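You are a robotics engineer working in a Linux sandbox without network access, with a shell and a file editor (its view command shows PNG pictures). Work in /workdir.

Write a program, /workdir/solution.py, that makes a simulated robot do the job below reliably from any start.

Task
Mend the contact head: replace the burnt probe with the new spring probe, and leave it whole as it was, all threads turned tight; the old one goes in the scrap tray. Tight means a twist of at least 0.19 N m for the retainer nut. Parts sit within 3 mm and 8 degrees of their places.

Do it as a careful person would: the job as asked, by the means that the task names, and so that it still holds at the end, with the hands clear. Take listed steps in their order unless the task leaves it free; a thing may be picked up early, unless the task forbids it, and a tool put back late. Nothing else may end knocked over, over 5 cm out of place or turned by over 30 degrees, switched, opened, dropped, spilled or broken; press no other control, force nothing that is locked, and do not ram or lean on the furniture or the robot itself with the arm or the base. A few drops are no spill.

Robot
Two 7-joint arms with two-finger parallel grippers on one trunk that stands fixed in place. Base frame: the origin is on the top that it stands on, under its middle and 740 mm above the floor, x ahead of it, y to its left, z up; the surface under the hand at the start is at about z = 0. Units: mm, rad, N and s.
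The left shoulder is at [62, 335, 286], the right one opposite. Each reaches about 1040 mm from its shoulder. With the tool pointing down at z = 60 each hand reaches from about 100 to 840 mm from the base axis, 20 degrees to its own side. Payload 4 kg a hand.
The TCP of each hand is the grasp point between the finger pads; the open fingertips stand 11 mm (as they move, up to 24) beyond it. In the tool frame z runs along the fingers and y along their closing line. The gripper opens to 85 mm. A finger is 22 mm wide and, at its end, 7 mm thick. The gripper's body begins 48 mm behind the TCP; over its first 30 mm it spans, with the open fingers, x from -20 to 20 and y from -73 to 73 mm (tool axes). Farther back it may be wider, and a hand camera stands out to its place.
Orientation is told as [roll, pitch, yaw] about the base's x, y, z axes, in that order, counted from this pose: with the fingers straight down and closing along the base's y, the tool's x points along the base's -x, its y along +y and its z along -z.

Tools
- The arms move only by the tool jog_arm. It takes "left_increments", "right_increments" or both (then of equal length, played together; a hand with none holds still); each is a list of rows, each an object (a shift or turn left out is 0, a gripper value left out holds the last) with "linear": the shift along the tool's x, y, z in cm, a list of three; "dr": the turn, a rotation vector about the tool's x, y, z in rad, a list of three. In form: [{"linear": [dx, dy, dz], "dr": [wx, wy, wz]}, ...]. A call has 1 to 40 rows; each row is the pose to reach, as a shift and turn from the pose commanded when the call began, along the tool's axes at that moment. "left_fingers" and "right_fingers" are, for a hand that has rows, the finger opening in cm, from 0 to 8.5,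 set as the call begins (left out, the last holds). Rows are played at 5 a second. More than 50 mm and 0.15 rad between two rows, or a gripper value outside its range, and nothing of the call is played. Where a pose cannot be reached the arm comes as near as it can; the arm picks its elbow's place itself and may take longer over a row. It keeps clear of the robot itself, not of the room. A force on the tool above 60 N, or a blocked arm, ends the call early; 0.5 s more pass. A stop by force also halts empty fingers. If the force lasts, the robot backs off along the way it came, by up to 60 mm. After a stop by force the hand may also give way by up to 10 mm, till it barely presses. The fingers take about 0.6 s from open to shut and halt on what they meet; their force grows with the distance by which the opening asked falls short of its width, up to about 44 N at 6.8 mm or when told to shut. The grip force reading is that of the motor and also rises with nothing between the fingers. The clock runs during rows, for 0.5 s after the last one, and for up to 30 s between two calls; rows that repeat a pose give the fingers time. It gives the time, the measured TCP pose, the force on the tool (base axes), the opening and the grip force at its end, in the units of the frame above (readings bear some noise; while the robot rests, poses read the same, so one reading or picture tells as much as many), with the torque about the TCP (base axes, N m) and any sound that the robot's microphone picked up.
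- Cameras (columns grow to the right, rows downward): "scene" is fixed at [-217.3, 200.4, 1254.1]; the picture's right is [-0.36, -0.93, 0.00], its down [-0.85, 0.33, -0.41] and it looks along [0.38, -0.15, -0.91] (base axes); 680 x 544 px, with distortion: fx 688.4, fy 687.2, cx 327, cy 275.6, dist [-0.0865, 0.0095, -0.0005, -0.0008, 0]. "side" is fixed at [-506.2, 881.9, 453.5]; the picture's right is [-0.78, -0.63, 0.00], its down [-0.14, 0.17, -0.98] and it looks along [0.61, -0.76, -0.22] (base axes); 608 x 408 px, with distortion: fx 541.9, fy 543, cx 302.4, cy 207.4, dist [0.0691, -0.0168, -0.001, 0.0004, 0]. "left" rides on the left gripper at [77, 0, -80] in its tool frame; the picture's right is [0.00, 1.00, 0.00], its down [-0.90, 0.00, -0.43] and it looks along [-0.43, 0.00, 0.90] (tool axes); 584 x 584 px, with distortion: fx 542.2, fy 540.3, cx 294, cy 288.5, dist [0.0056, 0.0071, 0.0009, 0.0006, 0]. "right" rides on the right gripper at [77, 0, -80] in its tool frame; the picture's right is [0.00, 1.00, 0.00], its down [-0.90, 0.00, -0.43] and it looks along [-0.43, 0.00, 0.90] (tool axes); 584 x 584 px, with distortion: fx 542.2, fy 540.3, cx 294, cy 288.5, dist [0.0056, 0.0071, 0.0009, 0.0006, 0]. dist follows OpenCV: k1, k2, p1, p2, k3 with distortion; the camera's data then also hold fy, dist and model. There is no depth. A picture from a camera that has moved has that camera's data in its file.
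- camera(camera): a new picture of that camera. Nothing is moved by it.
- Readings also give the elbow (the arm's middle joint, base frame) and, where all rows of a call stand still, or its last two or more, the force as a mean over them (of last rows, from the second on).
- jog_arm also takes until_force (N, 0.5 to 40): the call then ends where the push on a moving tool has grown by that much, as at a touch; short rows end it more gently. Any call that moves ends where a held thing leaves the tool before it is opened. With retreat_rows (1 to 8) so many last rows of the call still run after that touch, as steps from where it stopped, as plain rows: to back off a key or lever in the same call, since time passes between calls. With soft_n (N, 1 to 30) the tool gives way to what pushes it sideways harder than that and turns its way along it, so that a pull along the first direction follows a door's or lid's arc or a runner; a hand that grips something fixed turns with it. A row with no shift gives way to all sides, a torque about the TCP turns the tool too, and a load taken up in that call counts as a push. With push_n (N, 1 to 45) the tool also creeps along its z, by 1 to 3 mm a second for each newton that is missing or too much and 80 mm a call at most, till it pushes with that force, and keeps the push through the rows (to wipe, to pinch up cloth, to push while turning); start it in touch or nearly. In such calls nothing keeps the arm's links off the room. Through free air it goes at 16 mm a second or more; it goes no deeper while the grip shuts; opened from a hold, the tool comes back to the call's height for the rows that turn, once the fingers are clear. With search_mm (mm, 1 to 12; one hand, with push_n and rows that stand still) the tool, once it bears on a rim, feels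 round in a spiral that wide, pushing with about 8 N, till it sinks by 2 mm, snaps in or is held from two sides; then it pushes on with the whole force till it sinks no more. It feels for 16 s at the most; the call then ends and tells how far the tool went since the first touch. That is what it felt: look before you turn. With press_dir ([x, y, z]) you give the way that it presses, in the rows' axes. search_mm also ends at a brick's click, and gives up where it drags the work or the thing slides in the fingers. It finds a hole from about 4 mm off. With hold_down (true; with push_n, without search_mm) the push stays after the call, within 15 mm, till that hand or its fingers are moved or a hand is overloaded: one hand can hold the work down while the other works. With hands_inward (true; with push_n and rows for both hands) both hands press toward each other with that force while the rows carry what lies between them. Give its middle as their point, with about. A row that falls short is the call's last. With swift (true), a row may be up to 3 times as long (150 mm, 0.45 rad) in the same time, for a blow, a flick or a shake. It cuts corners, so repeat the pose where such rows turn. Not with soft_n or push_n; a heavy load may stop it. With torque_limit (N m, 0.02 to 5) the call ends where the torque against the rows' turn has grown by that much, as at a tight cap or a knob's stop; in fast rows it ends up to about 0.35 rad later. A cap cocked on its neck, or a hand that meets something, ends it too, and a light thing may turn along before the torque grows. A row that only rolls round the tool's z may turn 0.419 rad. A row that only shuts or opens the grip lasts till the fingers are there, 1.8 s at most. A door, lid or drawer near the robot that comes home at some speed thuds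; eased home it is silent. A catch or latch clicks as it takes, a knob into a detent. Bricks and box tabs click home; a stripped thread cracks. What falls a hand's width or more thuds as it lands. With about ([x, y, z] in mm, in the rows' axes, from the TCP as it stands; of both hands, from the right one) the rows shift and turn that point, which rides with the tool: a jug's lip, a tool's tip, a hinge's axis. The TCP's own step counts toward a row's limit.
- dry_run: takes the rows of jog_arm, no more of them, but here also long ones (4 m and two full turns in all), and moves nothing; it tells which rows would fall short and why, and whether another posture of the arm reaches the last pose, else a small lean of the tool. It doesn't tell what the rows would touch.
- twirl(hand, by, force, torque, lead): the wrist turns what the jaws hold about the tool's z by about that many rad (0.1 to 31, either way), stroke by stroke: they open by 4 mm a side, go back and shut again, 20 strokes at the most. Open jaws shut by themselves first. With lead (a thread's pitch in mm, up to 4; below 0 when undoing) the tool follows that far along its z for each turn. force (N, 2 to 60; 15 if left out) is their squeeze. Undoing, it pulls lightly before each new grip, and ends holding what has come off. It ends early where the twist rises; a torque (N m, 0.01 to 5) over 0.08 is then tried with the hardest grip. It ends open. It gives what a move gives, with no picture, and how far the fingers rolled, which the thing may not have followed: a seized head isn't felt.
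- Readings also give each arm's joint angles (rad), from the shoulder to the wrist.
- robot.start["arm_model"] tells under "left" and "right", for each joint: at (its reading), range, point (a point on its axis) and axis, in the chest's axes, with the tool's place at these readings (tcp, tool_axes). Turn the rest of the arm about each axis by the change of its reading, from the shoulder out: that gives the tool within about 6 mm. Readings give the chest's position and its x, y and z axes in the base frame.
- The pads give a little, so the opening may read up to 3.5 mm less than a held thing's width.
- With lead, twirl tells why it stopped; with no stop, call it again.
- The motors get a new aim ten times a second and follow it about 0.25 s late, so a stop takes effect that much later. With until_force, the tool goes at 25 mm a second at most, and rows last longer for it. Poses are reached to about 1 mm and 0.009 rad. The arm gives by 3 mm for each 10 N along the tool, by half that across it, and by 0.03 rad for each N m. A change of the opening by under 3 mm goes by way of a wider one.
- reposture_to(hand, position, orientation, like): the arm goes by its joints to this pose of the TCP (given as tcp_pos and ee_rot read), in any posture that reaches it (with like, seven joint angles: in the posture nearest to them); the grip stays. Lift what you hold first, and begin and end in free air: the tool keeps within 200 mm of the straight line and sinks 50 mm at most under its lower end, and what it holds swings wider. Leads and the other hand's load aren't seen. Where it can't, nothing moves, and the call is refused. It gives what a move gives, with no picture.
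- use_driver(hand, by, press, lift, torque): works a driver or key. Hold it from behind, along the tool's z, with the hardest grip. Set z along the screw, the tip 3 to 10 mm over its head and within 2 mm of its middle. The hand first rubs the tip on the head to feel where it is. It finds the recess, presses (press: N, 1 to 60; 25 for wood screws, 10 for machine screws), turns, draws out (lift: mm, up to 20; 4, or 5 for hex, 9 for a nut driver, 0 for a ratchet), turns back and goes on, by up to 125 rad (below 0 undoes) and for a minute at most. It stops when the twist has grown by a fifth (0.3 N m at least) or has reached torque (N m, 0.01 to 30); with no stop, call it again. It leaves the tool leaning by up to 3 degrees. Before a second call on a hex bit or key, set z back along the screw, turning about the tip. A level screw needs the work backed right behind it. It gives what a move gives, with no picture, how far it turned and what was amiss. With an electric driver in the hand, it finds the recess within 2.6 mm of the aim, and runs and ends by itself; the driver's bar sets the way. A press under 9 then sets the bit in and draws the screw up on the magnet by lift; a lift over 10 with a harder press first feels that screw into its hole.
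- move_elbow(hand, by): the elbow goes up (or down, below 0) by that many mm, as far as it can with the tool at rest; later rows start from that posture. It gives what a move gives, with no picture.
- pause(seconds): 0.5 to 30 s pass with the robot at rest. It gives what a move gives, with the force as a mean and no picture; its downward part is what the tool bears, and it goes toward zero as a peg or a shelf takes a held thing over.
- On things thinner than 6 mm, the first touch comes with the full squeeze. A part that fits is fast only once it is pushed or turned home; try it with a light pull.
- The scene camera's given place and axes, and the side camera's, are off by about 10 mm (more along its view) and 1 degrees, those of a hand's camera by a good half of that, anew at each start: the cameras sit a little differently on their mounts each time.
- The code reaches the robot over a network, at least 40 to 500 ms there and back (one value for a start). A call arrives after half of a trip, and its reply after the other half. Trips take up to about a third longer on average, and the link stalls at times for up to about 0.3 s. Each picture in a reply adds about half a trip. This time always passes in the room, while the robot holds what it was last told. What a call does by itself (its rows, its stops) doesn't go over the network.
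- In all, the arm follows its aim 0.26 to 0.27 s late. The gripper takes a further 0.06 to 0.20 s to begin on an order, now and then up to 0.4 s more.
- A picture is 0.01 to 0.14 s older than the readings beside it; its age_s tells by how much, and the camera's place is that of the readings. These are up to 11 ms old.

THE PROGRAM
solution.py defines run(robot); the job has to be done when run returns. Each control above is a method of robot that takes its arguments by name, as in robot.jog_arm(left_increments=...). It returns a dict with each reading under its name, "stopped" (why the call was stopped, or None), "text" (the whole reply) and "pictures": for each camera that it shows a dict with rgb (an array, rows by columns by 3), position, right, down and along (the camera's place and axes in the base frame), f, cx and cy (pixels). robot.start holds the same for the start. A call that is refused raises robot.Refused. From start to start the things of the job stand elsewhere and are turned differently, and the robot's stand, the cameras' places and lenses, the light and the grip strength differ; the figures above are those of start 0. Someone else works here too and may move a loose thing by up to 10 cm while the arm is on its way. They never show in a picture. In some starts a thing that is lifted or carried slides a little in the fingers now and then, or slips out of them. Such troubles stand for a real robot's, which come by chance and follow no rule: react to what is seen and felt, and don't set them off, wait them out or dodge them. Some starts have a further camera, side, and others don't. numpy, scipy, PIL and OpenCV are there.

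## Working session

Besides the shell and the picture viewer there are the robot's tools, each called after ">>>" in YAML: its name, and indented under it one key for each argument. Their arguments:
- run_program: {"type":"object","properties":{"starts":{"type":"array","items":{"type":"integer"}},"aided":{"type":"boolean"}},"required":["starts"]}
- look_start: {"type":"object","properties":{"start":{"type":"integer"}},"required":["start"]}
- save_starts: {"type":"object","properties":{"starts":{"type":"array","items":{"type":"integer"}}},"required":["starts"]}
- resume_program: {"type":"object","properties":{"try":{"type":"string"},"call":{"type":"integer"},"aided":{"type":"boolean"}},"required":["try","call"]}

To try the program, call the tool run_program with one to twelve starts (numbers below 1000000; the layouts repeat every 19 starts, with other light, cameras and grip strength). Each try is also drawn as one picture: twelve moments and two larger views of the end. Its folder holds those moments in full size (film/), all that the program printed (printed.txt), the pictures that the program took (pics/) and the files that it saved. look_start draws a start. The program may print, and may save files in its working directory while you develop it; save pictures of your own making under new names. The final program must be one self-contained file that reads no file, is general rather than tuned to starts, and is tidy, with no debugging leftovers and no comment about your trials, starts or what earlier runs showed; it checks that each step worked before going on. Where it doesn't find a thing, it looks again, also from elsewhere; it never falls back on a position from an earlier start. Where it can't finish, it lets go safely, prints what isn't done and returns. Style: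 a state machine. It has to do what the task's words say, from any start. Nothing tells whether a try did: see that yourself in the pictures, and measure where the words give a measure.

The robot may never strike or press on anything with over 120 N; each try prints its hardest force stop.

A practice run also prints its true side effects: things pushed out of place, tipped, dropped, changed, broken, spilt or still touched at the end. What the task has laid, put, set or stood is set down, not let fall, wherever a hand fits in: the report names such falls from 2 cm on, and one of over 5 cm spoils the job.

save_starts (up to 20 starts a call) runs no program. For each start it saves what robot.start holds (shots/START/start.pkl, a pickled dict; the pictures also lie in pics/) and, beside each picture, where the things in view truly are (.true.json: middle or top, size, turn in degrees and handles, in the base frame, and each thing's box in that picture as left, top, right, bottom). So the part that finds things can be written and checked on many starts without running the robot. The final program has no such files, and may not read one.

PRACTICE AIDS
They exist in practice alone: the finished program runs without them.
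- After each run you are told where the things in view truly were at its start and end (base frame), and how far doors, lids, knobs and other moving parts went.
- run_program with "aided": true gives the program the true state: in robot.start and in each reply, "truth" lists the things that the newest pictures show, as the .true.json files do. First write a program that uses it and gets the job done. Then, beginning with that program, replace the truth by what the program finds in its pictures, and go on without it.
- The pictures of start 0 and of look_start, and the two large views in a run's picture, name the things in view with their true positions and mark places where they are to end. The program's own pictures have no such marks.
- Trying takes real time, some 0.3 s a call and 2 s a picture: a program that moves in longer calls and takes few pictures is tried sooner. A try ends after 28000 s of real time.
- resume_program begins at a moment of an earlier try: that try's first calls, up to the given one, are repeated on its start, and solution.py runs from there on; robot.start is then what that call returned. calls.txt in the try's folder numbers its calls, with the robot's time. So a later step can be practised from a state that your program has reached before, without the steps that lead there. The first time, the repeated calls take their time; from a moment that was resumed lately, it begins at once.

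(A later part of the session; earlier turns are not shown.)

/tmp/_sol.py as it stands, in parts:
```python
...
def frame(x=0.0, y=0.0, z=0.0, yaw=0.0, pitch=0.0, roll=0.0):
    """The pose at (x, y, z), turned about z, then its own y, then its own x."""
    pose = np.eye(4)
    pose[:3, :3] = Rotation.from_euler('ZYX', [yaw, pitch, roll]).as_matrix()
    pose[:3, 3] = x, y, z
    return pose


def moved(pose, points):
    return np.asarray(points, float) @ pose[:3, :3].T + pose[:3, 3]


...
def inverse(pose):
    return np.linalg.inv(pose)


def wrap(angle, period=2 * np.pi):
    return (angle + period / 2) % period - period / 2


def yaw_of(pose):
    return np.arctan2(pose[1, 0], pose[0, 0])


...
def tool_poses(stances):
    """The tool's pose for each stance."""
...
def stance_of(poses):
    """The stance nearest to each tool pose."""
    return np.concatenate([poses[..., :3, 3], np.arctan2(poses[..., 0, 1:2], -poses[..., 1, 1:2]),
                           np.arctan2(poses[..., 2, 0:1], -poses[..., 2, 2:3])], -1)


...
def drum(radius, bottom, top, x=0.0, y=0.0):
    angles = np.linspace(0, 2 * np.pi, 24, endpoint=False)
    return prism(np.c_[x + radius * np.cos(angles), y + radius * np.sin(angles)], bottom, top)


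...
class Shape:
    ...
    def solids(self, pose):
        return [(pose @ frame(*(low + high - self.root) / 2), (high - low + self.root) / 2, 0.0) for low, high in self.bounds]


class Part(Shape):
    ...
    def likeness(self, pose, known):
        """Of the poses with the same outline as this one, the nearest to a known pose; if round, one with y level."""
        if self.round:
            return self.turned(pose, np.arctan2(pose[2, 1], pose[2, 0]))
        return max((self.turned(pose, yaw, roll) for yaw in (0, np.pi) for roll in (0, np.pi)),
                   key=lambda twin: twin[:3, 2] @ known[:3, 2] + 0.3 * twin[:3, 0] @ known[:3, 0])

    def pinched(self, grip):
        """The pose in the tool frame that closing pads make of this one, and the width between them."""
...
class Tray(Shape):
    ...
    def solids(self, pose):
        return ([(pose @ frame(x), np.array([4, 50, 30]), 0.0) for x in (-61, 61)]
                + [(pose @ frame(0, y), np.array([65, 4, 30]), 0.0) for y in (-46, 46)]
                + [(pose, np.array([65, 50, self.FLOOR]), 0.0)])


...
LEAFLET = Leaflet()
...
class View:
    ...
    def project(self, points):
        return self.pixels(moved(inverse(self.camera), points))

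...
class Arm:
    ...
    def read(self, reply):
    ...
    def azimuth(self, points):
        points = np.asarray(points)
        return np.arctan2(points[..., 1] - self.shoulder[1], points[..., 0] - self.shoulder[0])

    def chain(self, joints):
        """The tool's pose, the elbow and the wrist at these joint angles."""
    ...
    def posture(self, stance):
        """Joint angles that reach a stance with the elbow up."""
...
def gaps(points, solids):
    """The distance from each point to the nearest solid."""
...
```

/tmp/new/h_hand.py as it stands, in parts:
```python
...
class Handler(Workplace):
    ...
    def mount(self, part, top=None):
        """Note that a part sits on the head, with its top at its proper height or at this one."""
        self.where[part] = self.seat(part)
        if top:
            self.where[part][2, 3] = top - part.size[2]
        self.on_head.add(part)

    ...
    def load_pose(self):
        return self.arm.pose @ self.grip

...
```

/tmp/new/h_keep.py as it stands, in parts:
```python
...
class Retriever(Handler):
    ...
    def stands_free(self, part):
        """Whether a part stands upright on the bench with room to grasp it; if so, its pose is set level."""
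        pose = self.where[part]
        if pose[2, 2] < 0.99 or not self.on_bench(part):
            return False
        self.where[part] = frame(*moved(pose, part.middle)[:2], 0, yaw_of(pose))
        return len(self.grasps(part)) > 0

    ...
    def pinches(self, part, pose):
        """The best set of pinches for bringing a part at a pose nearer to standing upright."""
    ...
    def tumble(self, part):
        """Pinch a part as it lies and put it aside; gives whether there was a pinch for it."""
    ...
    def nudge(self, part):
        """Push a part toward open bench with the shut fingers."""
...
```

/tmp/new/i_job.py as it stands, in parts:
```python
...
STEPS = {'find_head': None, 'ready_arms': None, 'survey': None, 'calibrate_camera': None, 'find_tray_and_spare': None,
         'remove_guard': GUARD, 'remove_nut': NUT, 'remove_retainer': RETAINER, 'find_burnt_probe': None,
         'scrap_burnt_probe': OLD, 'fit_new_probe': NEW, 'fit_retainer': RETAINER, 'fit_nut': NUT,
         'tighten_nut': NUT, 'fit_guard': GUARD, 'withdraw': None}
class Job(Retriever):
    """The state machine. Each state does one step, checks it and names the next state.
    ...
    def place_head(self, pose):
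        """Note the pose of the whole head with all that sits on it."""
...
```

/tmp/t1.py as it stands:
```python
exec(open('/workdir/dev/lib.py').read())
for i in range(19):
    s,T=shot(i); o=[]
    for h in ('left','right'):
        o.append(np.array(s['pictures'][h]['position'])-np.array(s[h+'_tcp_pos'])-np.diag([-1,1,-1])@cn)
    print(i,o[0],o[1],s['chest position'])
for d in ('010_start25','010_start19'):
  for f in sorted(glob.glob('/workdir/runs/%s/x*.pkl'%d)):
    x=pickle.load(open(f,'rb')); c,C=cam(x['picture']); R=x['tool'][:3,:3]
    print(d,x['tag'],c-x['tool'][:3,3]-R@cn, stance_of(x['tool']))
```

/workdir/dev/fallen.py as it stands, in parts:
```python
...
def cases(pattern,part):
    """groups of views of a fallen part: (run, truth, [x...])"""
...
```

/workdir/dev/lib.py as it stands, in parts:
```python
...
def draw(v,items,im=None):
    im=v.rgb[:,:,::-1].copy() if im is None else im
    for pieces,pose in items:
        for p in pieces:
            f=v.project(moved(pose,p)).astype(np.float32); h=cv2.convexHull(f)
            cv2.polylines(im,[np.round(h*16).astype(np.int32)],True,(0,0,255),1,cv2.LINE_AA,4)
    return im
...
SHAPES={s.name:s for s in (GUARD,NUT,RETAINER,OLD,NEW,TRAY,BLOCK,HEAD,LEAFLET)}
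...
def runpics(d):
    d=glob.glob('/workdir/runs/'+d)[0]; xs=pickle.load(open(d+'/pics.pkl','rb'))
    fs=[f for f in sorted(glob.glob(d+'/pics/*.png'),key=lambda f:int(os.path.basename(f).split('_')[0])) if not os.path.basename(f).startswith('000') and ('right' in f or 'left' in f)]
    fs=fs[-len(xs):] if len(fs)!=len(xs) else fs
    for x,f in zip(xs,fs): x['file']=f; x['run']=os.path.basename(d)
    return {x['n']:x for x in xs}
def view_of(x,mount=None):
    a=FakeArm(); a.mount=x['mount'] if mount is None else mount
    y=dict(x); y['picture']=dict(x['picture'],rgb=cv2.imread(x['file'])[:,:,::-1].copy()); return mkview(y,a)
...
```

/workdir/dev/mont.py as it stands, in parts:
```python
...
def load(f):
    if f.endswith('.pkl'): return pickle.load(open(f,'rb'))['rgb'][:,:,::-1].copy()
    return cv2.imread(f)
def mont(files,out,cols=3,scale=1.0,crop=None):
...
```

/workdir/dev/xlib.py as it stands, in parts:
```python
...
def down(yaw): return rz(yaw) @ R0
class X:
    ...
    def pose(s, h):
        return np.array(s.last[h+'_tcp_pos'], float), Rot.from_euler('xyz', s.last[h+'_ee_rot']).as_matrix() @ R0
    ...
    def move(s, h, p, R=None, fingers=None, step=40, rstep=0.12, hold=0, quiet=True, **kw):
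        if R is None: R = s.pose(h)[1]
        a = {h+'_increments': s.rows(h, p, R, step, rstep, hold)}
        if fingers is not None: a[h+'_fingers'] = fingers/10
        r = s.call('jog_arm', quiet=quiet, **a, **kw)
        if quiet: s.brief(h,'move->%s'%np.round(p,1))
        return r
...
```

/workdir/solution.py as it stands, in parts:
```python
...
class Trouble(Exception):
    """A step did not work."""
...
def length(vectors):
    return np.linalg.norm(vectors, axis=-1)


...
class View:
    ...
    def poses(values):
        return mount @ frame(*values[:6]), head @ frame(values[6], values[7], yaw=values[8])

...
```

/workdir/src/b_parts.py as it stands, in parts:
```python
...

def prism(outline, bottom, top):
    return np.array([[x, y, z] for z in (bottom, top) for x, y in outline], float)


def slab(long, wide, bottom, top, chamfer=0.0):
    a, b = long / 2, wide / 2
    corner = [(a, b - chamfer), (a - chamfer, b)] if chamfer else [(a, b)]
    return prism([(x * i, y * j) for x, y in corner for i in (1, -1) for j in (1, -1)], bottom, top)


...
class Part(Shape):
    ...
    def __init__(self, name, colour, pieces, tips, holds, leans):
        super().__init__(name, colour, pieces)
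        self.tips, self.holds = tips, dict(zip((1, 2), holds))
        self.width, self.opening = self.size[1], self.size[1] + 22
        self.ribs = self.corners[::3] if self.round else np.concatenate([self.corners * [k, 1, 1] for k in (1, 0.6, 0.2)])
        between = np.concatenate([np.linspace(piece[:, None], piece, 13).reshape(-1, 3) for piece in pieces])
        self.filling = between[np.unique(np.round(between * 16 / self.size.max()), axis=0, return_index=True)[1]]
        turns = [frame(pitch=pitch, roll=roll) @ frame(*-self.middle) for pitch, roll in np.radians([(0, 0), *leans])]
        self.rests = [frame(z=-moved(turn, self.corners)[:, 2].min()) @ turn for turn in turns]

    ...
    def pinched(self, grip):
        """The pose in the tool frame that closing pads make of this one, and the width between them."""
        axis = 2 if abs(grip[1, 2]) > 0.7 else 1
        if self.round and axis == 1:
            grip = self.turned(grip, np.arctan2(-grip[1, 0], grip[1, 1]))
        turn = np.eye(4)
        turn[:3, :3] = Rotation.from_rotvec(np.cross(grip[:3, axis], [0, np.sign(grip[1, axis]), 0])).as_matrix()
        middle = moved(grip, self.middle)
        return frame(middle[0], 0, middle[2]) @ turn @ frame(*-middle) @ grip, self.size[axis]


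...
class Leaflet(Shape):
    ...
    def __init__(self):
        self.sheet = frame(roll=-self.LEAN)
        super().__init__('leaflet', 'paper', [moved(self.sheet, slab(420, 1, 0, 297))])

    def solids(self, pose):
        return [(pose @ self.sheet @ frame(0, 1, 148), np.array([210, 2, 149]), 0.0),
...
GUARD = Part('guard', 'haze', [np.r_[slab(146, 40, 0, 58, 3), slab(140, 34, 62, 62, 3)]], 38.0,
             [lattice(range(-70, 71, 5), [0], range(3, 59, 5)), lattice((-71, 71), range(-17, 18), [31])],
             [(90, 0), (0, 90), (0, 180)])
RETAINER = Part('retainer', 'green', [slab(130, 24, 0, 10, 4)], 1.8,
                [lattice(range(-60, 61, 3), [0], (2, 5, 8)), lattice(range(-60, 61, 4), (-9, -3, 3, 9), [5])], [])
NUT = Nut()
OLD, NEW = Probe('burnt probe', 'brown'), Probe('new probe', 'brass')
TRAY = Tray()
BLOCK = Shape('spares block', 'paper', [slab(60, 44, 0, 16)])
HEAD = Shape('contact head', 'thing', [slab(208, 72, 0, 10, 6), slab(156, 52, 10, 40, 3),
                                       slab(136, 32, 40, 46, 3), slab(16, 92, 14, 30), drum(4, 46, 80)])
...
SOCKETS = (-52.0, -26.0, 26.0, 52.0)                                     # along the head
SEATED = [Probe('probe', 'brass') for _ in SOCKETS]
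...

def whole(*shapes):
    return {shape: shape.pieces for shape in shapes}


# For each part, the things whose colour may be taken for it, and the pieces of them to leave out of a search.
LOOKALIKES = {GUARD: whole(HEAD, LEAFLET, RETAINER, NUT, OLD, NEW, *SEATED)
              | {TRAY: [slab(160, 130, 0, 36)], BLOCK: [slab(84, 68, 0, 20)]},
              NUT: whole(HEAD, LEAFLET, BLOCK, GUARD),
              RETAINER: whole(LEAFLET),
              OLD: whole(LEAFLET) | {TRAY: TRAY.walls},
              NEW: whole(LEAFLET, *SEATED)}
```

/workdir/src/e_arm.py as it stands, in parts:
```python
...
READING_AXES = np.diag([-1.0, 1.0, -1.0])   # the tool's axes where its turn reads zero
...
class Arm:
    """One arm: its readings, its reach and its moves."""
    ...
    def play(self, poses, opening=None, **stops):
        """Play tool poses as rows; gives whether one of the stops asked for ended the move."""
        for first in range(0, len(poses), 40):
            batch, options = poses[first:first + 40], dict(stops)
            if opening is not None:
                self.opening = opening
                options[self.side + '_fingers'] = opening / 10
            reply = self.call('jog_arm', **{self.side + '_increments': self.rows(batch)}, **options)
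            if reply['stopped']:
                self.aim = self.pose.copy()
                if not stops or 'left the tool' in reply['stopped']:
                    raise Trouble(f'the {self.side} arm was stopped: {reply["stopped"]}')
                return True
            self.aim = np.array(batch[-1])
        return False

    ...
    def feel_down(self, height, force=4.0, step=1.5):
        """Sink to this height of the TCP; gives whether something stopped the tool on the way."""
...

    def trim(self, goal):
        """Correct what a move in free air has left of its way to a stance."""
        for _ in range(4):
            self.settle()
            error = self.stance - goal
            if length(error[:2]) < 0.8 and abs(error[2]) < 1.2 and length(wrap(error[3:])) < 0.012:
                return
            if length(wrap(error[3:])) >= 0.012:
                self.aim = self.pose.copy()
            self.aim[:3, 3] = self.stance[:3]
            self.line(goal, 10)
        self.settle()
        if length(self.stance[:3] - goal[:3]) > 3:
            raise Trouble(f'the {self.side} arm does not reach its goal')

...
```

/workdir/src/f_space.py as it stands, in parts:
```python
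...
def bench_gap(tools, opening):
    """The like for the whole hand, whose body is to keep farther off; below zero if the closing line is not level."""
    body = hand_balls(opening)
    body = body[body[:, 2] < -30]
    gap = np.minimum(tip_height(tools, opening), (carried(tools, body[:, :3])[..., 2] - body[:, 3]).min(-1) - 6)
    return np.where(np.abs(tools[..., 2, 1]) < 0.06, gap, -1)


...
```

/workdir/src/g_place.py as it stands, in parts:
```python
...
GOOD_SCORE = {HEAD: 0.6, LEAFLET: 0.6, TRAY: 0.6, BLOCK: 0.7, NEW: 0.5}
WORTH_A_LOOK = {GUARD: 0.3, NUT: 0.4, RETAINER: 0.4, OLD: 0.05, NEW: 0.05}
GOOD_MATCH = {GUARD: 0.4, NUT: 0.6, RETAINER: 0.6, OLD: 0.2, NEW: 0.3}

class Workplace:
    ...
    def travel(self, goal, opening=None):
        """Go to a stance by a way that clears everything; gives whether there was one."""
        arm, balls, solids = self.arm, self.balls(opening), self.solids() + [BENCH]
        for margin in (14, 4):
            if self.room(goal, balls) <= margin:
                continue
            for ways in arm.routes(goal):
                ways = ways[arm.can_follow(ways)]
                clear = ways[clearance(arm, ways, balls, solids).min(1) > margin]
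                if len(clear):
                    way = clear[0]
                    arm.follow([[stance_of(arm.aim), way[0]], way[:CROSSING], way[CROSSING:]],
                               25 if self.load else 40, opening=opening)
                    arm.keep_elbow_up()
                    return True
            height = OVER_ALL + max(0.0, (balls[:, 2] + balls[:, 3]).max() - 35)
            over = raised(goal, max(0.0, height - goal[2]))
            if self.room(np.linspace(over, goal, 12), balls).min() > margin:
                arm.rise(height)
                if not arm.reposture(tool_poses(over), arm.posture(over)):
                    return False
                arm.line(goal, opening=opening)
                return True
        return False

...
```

```bash
cd /workdir; ls src /tmp/new; grep -h "search" runs/013_start65/log.txt; python3 - <<'E'
exec(open('/workdir/dev/lib.py').read())
for r in ('013_start65',):
    xs=list(runpics(r).values()); x=xs[-1]
    print(x['where']['leaflet'][:2,3],np.degrees(yaw_of(x['where']['leaflet'])),[t for t in xs[0]['truth']+xs[1]['truth'] if t['name']=='leaflet'][:1])
# leaflet estimate against truth in all runs
for d in sorted(glob.glob('/workdir/runs/01[23]*')):
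    xs=pickle.load(open(d+'/pics.pkl','rb')); t=[t for x in xs for t in x['truth'] or [] if t['name']=='leaflet' and 'centre' in t]
    p=xs[-1]['where'].get('leaflet')
    if p is None or not t: print(d[-11:],'none',p is None); continue
    print(d[-11:],moved(inverse(p),t[0]['centre']).round(0),round(np.degrees(wrap(yaw_of(p)-np.radians(t[0]['yaw']),np.pi)),1),t[0].get('size'))
E
```

```text
/tmp/new:
h_hand.py
h_keep.py
i_job.py

src:
a_base.py
b_parts.py
c_view.py
d_fit.py
d_sight.py
e_arm.py
f_space.py
g_place.py
   0.0   search [250.    90.     0.    91.67] 0.96
   0.0   search [ 580.   -225.      0.     85.94] 0.47
   0.0   search [570.   205.     0.    74.48] 0.37
  36.9   search [244.    78.     0.    89.38] 0.97
  36.9   search [424.   -52.     0.   -79.25] 0.84
  93.1   search [410.03 -50.05   0.   -79.25] 0.83
[418.14 -49.77] -79.26853454426801 [{'name': 'leaflet', 'centre': [511.0, -33.0, 133.0], 'size': [420.0, 193.0, 265.0], 'yaw': -79.0, 'tilt': 0, 'foot_top_z': [0.0, 265.0]}]
012_start39 [  1.  93. 133.] -0.3 [420.0, 193.0, 265.0]
012_start40 [ -1.  93. 133.] -0.5 [420.0, 193.0, 265.0]
012_start41 [ -1.  93. 133.] 0.4 [420.0, 193.0, 265.0]
012_start42 [  0.  93. 133.] -0.4 [420.0, 193.0, 265.0]
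012_start43 [  1.  93. 133.] 0.2 [420.0, 193.0, 265.0]
012_start44 [ -1.  95. 133.] 0.1 [420.0, 193.0, 265.0]
012_start45 [  6.  99. 133.] 0.5 [420.0, 193.0, 265.0]
012_start46 [  1.  94. 133.] -0.3 [420.0, 193.0, 265.0]
012_start48 [  1.  92. 133.] 1.1 [420.0, 193.0, 265.0]
012_start49 [ -0.  93. 133.] 0.2 [420.0, 193.0, 265.0]
012_start53 [ -0.  95. 133.] 0.4 [420.0, 193.0, 265.0]
012_start54 [  1.  93. 133.] 0.2 [420.0, 193.0, 265.0]
013_start57 [ -0.  94. 133.] -0.1 [420.0, 193.0, 265.0]
013_start58 [  1.  94. 133.] -0.3 [420.0, 193.0, 265.0]
013_start59 [ -0.  93. 133.] -0.4 [420.0, 193.0, 265.0]
013_start60 [ -1.  93. 133.] 0.4 [420.0, 193.0, 265.0]
013_start61 [  0.  93. 133.] -0.3 [420.0, 193.0, 265.0]
013_start62 [  1.  93. 133.] 0.3 [420.0, 193.0, 265.0]
013_start63 [  0.  95. 133.] 0.3 [420.0, 193.0, 265.0]
013_start64 [  6.  99. 133.] 0.7 [420.0, 193.0, 265.0]
013_start65 [  1.  94. 133.] -0.3 [420.0, 193.0, 265.0]
013_start66 [ -1.  93. 133.] -0.5 [420.0, 193.0, 265.0]
013_start67 [  1.  93. 133.] 0.4 [420.0, 193.0, 265.0]
013_start68 [ -1.  93. 133.] 0.3 [420.0, 193.0, 265.0]
```

```bash
cd /workdir; python3 - <<'E'
import sys; sys.argv=['x','013*','']
exec(open('/workdir/dev/t1.py').read().split('for name in')[0])
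ims=[]
for run,t,xs in cases('013*','nut'):
    if run[-2:] in('62','64','60'):
        v=view_of(xs[0]); im=v.rgb[:,:,::-1].copy(); p=v.project(np.array(t['centre'],float)); print(run,p); cv2.circle(im,tuple(int(a) for a in p),25,(0,0,255),1); ims.append(im)
for run,t,xs in cases('013_start65','guard'):
    x=xs[-5]; v=view_of(x); ims.append(draw(v,[(LEAFLET.pieces,x['where']['leaflet']),([drum(12,0,23)],frame(550,182))]))
mont.mont(ims,'/workdir/v/m.png',4,0.7)
E
```

```text
013_start60 [598.8  96.8]
013_start62 [-134.1  241.3]
013_start64 [651.2 965.2]
```

View /workdir/v/m.png

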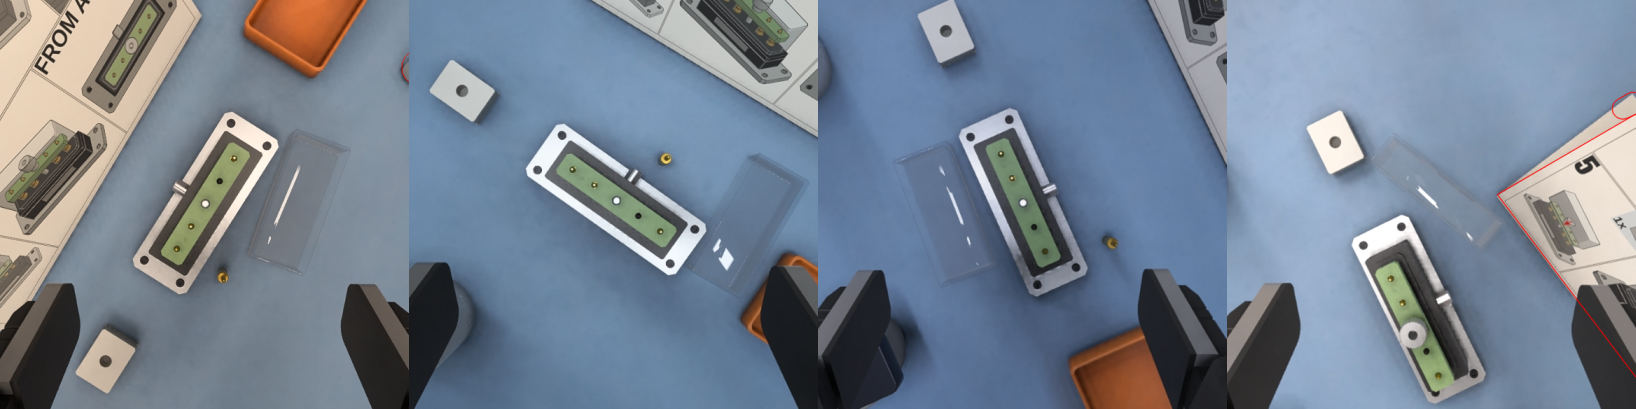

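```bash
cd /workdir; cp /tmp/new/h_hand.py src/h_hand.py; cp /tmp/new/h_keep.py src/i_keep.py; cp /tmp/new/i_job.py src/j_job.py; python3 - <<'E'
def sub(f,a,b,n=1):
    s=open('src/'+f).read(); assert s.count(a)>=1,(f,a); s=s.replace(a,b) if n==0 else s.replace(a,b,n); open('src/'+f,'w').write(s)
sub('b_parts.py','''        super().__init__('leaflet', 'paper', [moved(self.sheet, slab(420, 1, 0, 297))])
''','''        super().__init__('leaflet', 'paper', [moved(self.sheet, slab(420, 1, 0, 297))])
        self.wedge = np.r_[self.corners, slab(430, 200, 0, 0) + [0, 97, 0]]
''')
s=open('src/b_parts.py').read(); i=s.index('def whole(')
s=s[:i]+'''def whole(*shapes):
    return {shape: shape.pieces for shape in shapes} | {LEAFLET: [LEAFLET.wedge]}


# For each part, the things whose colour may be taken for it, and the pieces of them to leave out of a search.
LOOKALIKES = {GUARD: whole(HEAD, RETAINER, NUT, OLD, NEW, *SEATED)
              | {TRAY: [slab(160, 130, 0, 36)], BLOCK: [slab(84, 68, 0, 20)]},
              NUT: whole(HEAD, BLOCK, GUARD), RETAINER: whole(), OLD: whole() | {TRAY: TRAY.walls}, NEW: whole(*SEATED)}


'''
open('src/b_parts.py','w').write(s)
sub('b_parts.py','def whole(*shapes):\n','def with_leaflet(*shapes):\n'); sub('b_parts.py','whole(','with_leaflet(',0)
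sub('b_parts.py','''              NUT: with_leaflet(HEAD, BLOCK, GUARD), RETAINER: with_leaflet(), OLD: with_leaflet() | {TRAY: TRAY.walls}, NEW: with_leaflet(*SEATED)}''','''              NUT: with_leaflet(HEAD, BLOCK, GUARD), RETAINER: with_leaflet(),
              OLD: with_leaflet() | {TRAY: TRAY.walls}, NEW: with_leaflet(*SEATED)}''')
sub('b_parts.py','''def prism(''','''FINGER_PLAY = 22.0   # how much wider than a part the fingers open for it


def prism(''')
sub('b_parts.py','self.size[1] + 22','self.size[1] + FINGER_PLAY')
sub('b_parts.py','and the width between them."""','and the axis that they close along."""')
sub('b_parts.py','@ grip, self.size[axis]','@ grip, axis')
sub('e_arm.py','''        """Play tool poses as rows; gives whether one of the stops asked for ended the move."""''','''        """Play tool poses as rows; if one of the stops asked for ended the move, gives the reason."""''')
sub('e_arm.py','''                return True
            self.aim = np.array(batch[-1])
        return False
''','''                return reply['stopped']
            self.aim = np.array(batch[-1])
        return ''
''')
sub('e_arm.py','''    def trim(self''','''    def feel_for(self, height, below):
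        """Sink till the tool is stopped, which is due at this height of the TCP; gives whether it was."""
        return self.feel_down(height + 12, 4, 5) or self.feel_down(height - below, 3)

    def trim(self''')
sub('f_space.py','''whose body is to keep farther off; below zero if the closing line is not level."""''','''whose body is to keep farther off; far below zero unless it points down."""''')
sub('f_space.py','''    return np.where(np.abs(tools[..., 2, 1]) < 0.06, gap, -1)''','''    return np.where((np.abs(tools[..., 2, 1]) < 0.06) & (tools[..., 2, 2] < -0.36), gap, -999)''')
sub('g_place.py','''WORTH_A_LOOK = {GUARD: 0.3, NUT: 0.4, RETAINER: 0.4, OLD: 0.05, NEW: 0.05}
GOOD_MATCH = {GUARD: 0.4, NUT: 0.6, RETAINER: 0.6, OLD: 0.2, NEW: 0.3}''','''WORTH_A_LOOK = {GUARD: 0.3, NUT: 0.25, RETAINER: 0.3, OLD: 0.03, NEW: 0.03}
GOOD_MATCH = {GUARD: 0.3, NUT: 0.35, RETAINER: 0.5, OLD: 0.12, NEW: 0.2}''')
E
cat > dev/hook.py <<'E'


# ---- development hook
import pickle, time, traceback, functools
np.set_printoptions(precision=2, suppress=True, linewidth=220)
_log=open('log.txt','w'); _S=dict(t=0,job=None,truth=None,n=0,pics=[],troubles=[],share=0,score=0,seen={})
def L(*a): print('%6.1f'%_S['t'],*a,file=_log,flush=True)
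_print=print
def print(*a,**k):
    if 'file' in k: return _print(*a,**k)
    L('PRINT',_S.get('state'),*a); _print('%d %s'%(_S['t'],_S.get('state')),' '.join(map(str,a)).replace('Trouble: ','').replace('the right arm was stopped: stopped in ','').replace('; the commanded pose is now the measured one','')[:110])
_NAMES={'guard':'probe guard','nut':'retainer nut','retainer':'probe retainer','burnt probe':'burnt probe','new probe':'spring probe','scrap tray':'scrap tray','spares block':'spares block'}
def _true(shape,truth=None):
    truth=truth or _S['truth']
    if not truth or shape.name not in _NAMES: return None
    c=[t for t in truth if t['name']==_NAMES[shape.name] and 'foot_top_z' in t]
    if shape is NEW:
        j=_S['job']; h=inverse(j.where[HEAD]); k=[]
        for t in c:
            p=moved(h,t['centre'])
            if abs(p[1])<2 and abs(t['foot_top_z'][0]-32)<2 and any(abs(p[0]-x)<2 and x!=j.socket for x in SOCKETS): continue
            k.append(t)
        c=k
    return c[0] if c else None
def _ts(t): return None if t is None else (t['centre'],t['yaw'],t['tilt'],t['foot_top_z'])
def _inhand(r):
    j=_S['job']
    if not j.load or not r.get('truth'): return ''
    t=_true(j.load,r['truth'])
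    if not t: return ''
    h=j.arm.side; R=Rotation.from_euler('xyz',r[h+'_ee_rot']).as_matrix()@READING_AXES
    return 'IN%s tilt %s'%(np.round(R.T@(np.array(t['centre'])-r[h+'_tcp_pos'])-moved(j.grip,j.load.middle),1),t['tilt'])
class _R:
    def __init__(s,r): s.r=r; s.start=r.start; s.Refused=r.Refused; _S['truth']=r.start.get('truth')
    def __getattr__(s,name):
        def f(**kw):
            _S['n']+=1
            try: r=getattr(s.r,name)(**kw)
            except s.r.Refused as e: L('REFUSED',name,str(e)[:300]); raise
            if 'time' in r: _S['t']=r['time']
            if name=='camera': _S['truth']=r.get('truth'); _S['pic']=r['pictures'][kw['camera']]
            else:
                h=_S['job'].arm.side
                extra=[l[:120] for l in r['text'].split('\n') if l and not l.startswith(('left_','right_','chest','time','left joints','right joints'))]
                opts={k.replace(h+'_','').replace('increments','n'):(np.round(v,2).item() if isinstance(v,float) else v if 'incre' not in k else len(v)) for k,v in kw.items() if k not in('like','orientation','position')}
                a=Rotation.from_euler('xyz',r[h+'_ee_rot']).as_matrix()@READING_AXES
                if name!='pause' or extra or abs(r[h+'_moment'][2])>0.1: L('   #%d'%_S['n'],name,opts,r[h+'_tcp_pos'],np.array([np.arctan2(a[0,1],-a[1,1]),np.arctan2(a[2,0],-a[2,2])]),_inhand(r),'w',r[h+'_width'],'F',r[h+'_force'],'Mz',r[h+'_moment'][2],'q',np.array(r[h+'_joint angles'])[[1,2,6]],extra or '')
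            return r
        return f
_look=Arm.look
def look(self):
    v=_look(self); j=_S['job']
    _S['pics'].append(dict(n=_S['n'],picture={k:x for k,x in _S['pic'].items() if k!='rgb'},tool=self.pose.copy(),width=self.width,side=self.side,mount=self.mount.copy(),truth=_S['truth'],state=_S.get('state'),
        where={k.name:p.copy() for k,p in j.where.items()},load=j.load and j.load.name,grip=j.grip))
    for t in _S['truth'] or []:
        if 'tilt' in t: _S['seen'][t['name']]=t
    v.n=_S['n']; L('  look #%d'%_S['n'],self.stance); return v
Arm.look=look
def _wrap(cls,name,after,before=None):
    f=getattr(cls,name)
    @functools.wraps(f)
    def g(self,*a,**k):
        if before: before(self,*a,**k)
        r='RAISED'
        try: r=f(self,*a,**k); return r
        finally: after(self,r,*a,**k)
    setattr(cls,name,g)
def _ps(p): return None if p is None else np.r_[p[:3,3],np.degrees(yaw_of(p))]
def _pp(part,p): return None if p is None else (moved(p,part.middle).round(1).tolist(),round(np.degrees(yaw_of(p))),round(np.degrees(np.arccos(np.clip(p[2,2],-1,1)))))
_wrap(Workplace,'confirm',lambda s,r,part:L('  confirm',part.name,r or 'ok',_pp(part,s.where[part]),'share %.2f'%_S['share'],'TRUE',_ts(_true(part))))
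_wrap(Workplace,'spot',lambda s,r,shape,*a,**k:L('  spot',shape.name,r,_ps(s.where.get(shape)),'score %.2f share %.2f'%(_S['score'],_S['share']),'TRUE',_ts(_true(shape))))
_wrap(Workplace,'travel',lambda s,r,goal,*a,**k:r or L('  NO WAY',goal))
_wrap(Workplace,'locate',lambda s,r,part,*a:L('  LOCATE',part.name,r or 'ok',_pp(part,s.where[part]),'TRUE',_ts(_true(part))))
_wrap(Handler,'feel_top',lambda s,r,*a:L('  feel_top',r))
_wrap(Sighting,'match',lambda s,r,pose:(_S.update(share=r),L('  match',s.part.name,len(s.views),_pp(s.part,pose),r if isinstance(r,str) else round(r,2))))
_wrap(Retriever,'tumble',lambda s,r,part:L('  TUMBLED',r,_pp(part,s.where.get(part))),lambda s,part:(L('  TUMBLE',part.name),_S.update(tumbles=_S.get('tumbles',0)+1)))
_wrap(Retriever,'nudge',lambda s,r,part:L('  NUDGED',r),lambda s,part:(L('  NUDGE',part.name),_S.update(nudges=_S.get('nudges',0)+1)))
_wrap(Retriever,'pinches',lambda s,r,part,pose:pose is s.where.get(part) and L('  pinches',r if isinstance(r,str) else (r[0][:3],len(r[1]),r[1][:1],r[2])))
_bs=Job.brass_at_sockets
def _brass(self):
    for b in _bs(self): L('  brass',b); yield b
Job.brass_at_sockets=_brass
_search,_align,_cal=search,align,calibrate
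def search(*a,**k):
    r=_search(*a,**k); _S['score']=r[1]; _S['share']=0
    if len(a[1])>2: L('  search',_ps(r[0]),'%.2f'%r[1])
    return r
def align(*a,**k):
    r=_align(*a,**k); _S['share']=r[1]; return r
def calibrate(arm,head,views):
    r=_cal(arm,head,views); L('  calibrate',len(views),_ps(r[0]),'share %.2f'%r[1],arm.mount[:3,3],'TRUE',_ts(_true(RETAINER))); return r
def _state(name):
    f=getattr(Job,name)
    @functools.wraps(f)
    def g(self):
        _S['state']=name; L('STATE',name,'(share %.2f)'%_S['share'])
        return f(self)
    setattr(Job,name,g)
for _n in [*STEPS,'recover','give_up']: _state(_n)
def run(robot):
    r=_R(robot); j=Job(r); _S['job']=j
    try: j.run()
    except Exception as e:
        L(traceback.format_exc()); print('EXC',repr(e)[:200])
    pickle.dump(_S['pics'],open('pics.pkl','wb'))
    _print('end',_S['state'],_S['t'],_S['n'],'tumbles',_S.get('tumbles',0),'nudges',_S.get('nudges',0),'cpu %d'%time.process_time())
E
cat > dev/drop.py <<'E'

# ---- deliberate drops (practice only)
_rng=np.random.default_rng()
_RANGES={'remove_guard':(50,260),'remove_nut':(15,220),'remove_retainer':(15,220),'scrap_burnt_probe':(30,260),'fit_new_probe':(30,260),'fit_retainer':(30,280),'fit_nut':(30,280),'fit_guard':(40,300)}
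_S['plan']={str(k):_rng.uniform(*_RANGES[k]) for k in _rng.choice(list(_RANGES),_DROPS,replace=False)}
_play=Arm.play
def _dropping_play(self,poses,opening=None,**stops):
    j=_S['job']; st=_S.get('state')
    if st not in _S['plan'] or not j.load or 'search_mm' in stops: return _play(self,poses,opening,**stops)
    way=np.cumsum(length(np.diff([self.aim[:3,3]]+[p[:3,3] for p in poses],axis=0)))
    if way[-1]<_S['plan'][st]:
        _S['plan'][st]-=way[-1]; return _play(self,poses,opening,**stops)
    k=int(np.searchsorted(way,_S['plan'].pop(st)))
    r=k and _play(self,poses[:k],opening,**stops)
    if r: return r
    L('  DROP',j.load.name,'at',self.pose[:3,3])
    _play(self,poses[k:k+2],min(85,self.width+(30 if self.width<50 else 14)))
    self.aim=self.pose.copy(); j.where[j.load],j.load=j.load_pose(),None
    raise Trouble('dropped on purpose')
Arm.play=_dropping_play
E
echo '_DROPS=2' > dev/two.py
./build.sh hook; python3 -m pyflakes solution.py 2>&1 | head
```

```text
1994 solution.py
python3.13: No module named pyflakes
```

```bash
cd /workdir; ls shots | head -30 | tr '\n' ' '; cat > dev/t5.py <<'E'
# the regrasp planner with a make-believe arm
exec(open('/workdir/dev/lib.py').read())
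import time
np.set_printoptions(precision=2,suppress=True,linewidth=200)
class Rob:
    class Refused(Exception): pass
def job_for(run):
    n=int(run.split('start')[1])%19; r=Rob(); r.start=pickle.load(open('/workdir/shots/%d/start.pkl'%n,'rb'))
    j=Job(r); xs=list(runpics(run).values()); x=[x for x in xs if x['state']=='remove_guard'][0]
    j.where={SHAPES[k]:p for k,p in x['where'].items() if k not in('guard',)}; j.place_head(j.where[HEAD]); j.arm.mount=x['mount']
    j.overviews=[view_of(y,x['mount']) for y in xs if y['state'] in('survey','calibrate_camera')]
    j.idle.joints=np.array([j.idle.azimuth(j.idle.home)*j.idle.axes[0,2],0,0,.4,0,1.9,0]); j.idle.pose=j.idle.chain(j.idle.joints)[0]
    a=j.arm
    def goto(p): a.pose=np.array(p); a.aim=a.pose.copy(); a.stance=stance_of(a.pose); a.joints=a.posture(a.stance)
    def play(poses,opening=None,**st):
        goto(poses[-1])
        if opening is not None: a.opening=a.width=opening
        if opening==0 and j.test: a.width=j.test.size[j.test.pinched(inverse(a.pose)@j.where[j.test])[1]]
        return ''
    a.play=play; a.settle=lambda:None; a.reposture=lambda p,q:goto(p) or True; a.keep_elbow_up=lambda:None
    a.feel_for=lambda h,b:goto(tool_poses(np.r_[a.stance[:2],h,a.stance[3:]])) or True
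    goto(tool_poses(np.r_[a.home[:3],a.azimuth(a.home),0])); return j
rng=np.random.default_rng(int(sys.argv[2]))
for run in sys.argv[1].split(','):
  for part,k in ((NEW,1),(NUT,1),(NUT,2),(NUT,3),(GUARD,1),(GUARD,2),(GUARD,3)):
    j=job_for(run); j.test=part; j.on_head.discard(part); j.where.pop(part,None)
    while True:
        pose=frame(*j.where[HEAD][:2,3]+rng.uniform(-200,200,2),0,rng.uniform(0,6.3))@part.rests[k]
        if gaps(moved(pose,part.filling),j.solids()).min()>0: break
    j.where[part]=part.likeness(pose,pose); print(run[-2:],part.name,k,pose[:2,3],'gap %.0f'%gaps(moved(pose,part.filling),j.solids()).min())
    for step in range(5):
        if j.stands_free(part): break
        t=time.time(); c,s,o=j.pinches(part,j.where[part])
        try:
            j.test=part
            if not j.tumble(part): j.test=None; j.nudge(part); print('   nudge to',j.arm.stance); break
        except Trouble as e: print('   TROUBLE',e); break
        print('   cost %.1f n %d'%(c[0],len(s)),s[0],o,'->',j.arm.stance,'up',j.where[part][2,:3],'%.0fs'%(time.time()-t),flush=True)
        j.where[part]=part.likeness(j.where[part],j.where[part])
E
timeout 550 python3 dev/t5.py 012_start39,012_start43 0
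```

```text
0 1 10 11 12 13 14 15 16 17 18 2 3 4 5 6 7 8 9 39 new probe 1 [ 76.7  266.93] gap -5
   cost 11.8 n 16 [107.4  248.82  27.04   2.61   0.75] 34.0 -> [176.04  92.5  105.6    2.61  -0.79] up [0. 0. 1.] 46s
39 nut 1 [170.37 278.03] gap -6
   cost 106.1 n 18 [162.72 275.91  32.33   0.27  -0.37] 46.0 -> [119.08 131.46 103.01  -2.87  -0.12] up [-0.92  0.    0.39] 79s
   cost 7.0 n 61 [123.58 132.7   26.8    0.27  -0.11] 46.0 -> [187.01 332.89  98.25   2.63   0.92] up [0. 0. 1.] 20s
39 nut 2 [198.47  96.97] gap -6
   cost 106.5 n 11 [213.14  99.62  31.75   0.18   0.21] 46.0 -> [126.5  193.4  102.02   0.18   0.51] up [0.92 0.   0.39] 57s
   cost 6.0 n 46 [139.05 195.66  26.51   0.18  -0.08] 46.0 -> [339.84 440.03  96.67   1.75   1.06] up [0. 0. 1.] 24s
   cost 5.6 n 115 [338.06 447.56  32.     1.57   0.49] 46.0 -> [117.53 144.52 102.19   2.75   0.47] up [0. 0. 1.] 30s
39 nut 3 [139.61 198.18] gap -6
   cost 211.9 n 119 [143.79 208.27  28.06   1.18  -0.5 ] 46.0 -> [168.44 498.67  92.85   1.96   1.09] up [1. 0. 0.] 37s
   cost 106.3 n 116 [162.21 513.73  27.32   1.96   0.68] 46.0 -> [118.66 519.03  96.02   1.96   1.08] up [0.92 0.   0.39] 20s
   cost 106.3 n 112 [115.68 526.21  30.24   1.96   0.77] 46.0 -> [196.83 395.24  99.4    1.96   0.84] up [0.92 0.   0.39] 31s
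   cost 105.7 n 117 [195.14 399.31  31.7    1.96   0.54] 46.0 -> [162.85 127.71 102.17   1.96   0.42] up [0.92 0.   0.39] 55s
   cost 5.4 n 54 [158.05 139.3   29.13   1.96  -0.19] 46.0 -> [189.54 317.21  98.45   2.75   0.9 ] up [0. 0. 1.] 23s
39 guard 1 [344.84  62.19] gap -20
   cost 7.9 n 27 [381.55 104.06 143.72   0.85  -0.39] 50.0 -> [200.05 338.66 123.63   2.42   1.16] up [0. 0. 1.] 18s
   cost 4.9 n 17 [194.44 343.58  47.36   2.42   0.68] 62.0 -> [201.91 -17.12 119.85   2.42   0.33] up [0. 0. 1.] 18s
39 guard 2 [174.47 309.44] gap -20
   cost 204.2 n 26 [252.39 306.34  25.64   0.37   0.13] 84.0 -> [174.63 115.06  97.72   1.15  -0.  ] up [0. 1. 0.] 18s
   cost 102.8 n 77 [174.49 114.75  23.06   1.15  -0.42] 84.0 -> [179.18 495.16 214.38   1.94   1.16] up [1. 0. 0.] 17s
   cost 103.9 n 66 [179.27 494.94 144.57   1.94   1.06] 84.0 -> [275.27 478.86 216.59   1.94   0.99] up [1. 0. 0.] 23s
```

```bash
cd /workdir; cat > /tmp/prof.py <<'E'
import sys; sys.argv=['x','','0']
exec(open('/workdir/dev/t5.py').read().split('rng=np')[0])
import cProfile,pstats
j=job_for('012_start39'); part=NUT; j.test=part; j.on_head.discard(part)
j.where[part]=frame(170,278,0,1)@part.rests[2]
cProfile.run('j.tumble(part)','/tmp/p.out'); pstats.Stats('/tmp/p.out').sort_stats('cumtime').print_stats(16)
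E
python3 /tmp/prof.py | cut -c1-130 | tail -24; uptime
```

```text
         1178812 function calls (1177891 primitive calls) in 71.404 seconds

   Ordered by: cumulative time
   List reduced from 391 to 16 due to restriction <16>

   ncalls  tottime  percall  cumtime  percall filename:lineno(function)
        1    0.000    0.000   71.404   71.404 {built-in method builtins.exec}
        1    0.000    0.000   71.404   71.404 <string>:1(<module>)
        1    0.000    0.000   71.404   71.404 /tmp/_sol.py:1548(tumble)
        1    0.001    0.001   68.301   68.301 /tmp/_sol.py:1537(put_aside)
     1112   17.874    0.016   45.840    0.041 /tmp/_sol.py:960(gaps)
       21    0.132    0.006   44.654    2.126 /tmp/_sol.py:1527(pinches)
      168    2.770    0.016   44.521    0.265 /tmp/_sol.py:1499(pinches_at)
  982/182    0.004    0.000   42.561    0.234 {built-in method builtins.sorted}
       20    0.000    0.000   42.560    2.128 /tmp/_sol.py:1543(<lambda>)
      554    0.084    0.000   36.299    0.066 /tmp/_sol.py:995(clearance)
      341    0.043    0.000   28.878    0.085 /tmp/_sol.py:1065(room)
    75791   25.422    0.000   25.422    0.000 {method 'reduce' of 'numpy.ufunc' objects}
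        1    0.039    0.039   17.978   17.978 /tmp/_sol.py:1398(parking_places)
    28775    0.106    0.000   17.673    0.001 {method 'max' of 'numpy.ndarray' objects}
     2410   11.279    0.005   11.288    0.005 /tmp/_sol.py:39(carried)


 22:07:54 up  4:03,  0 users,  load average: 0.93, 0.89, 0.90
```

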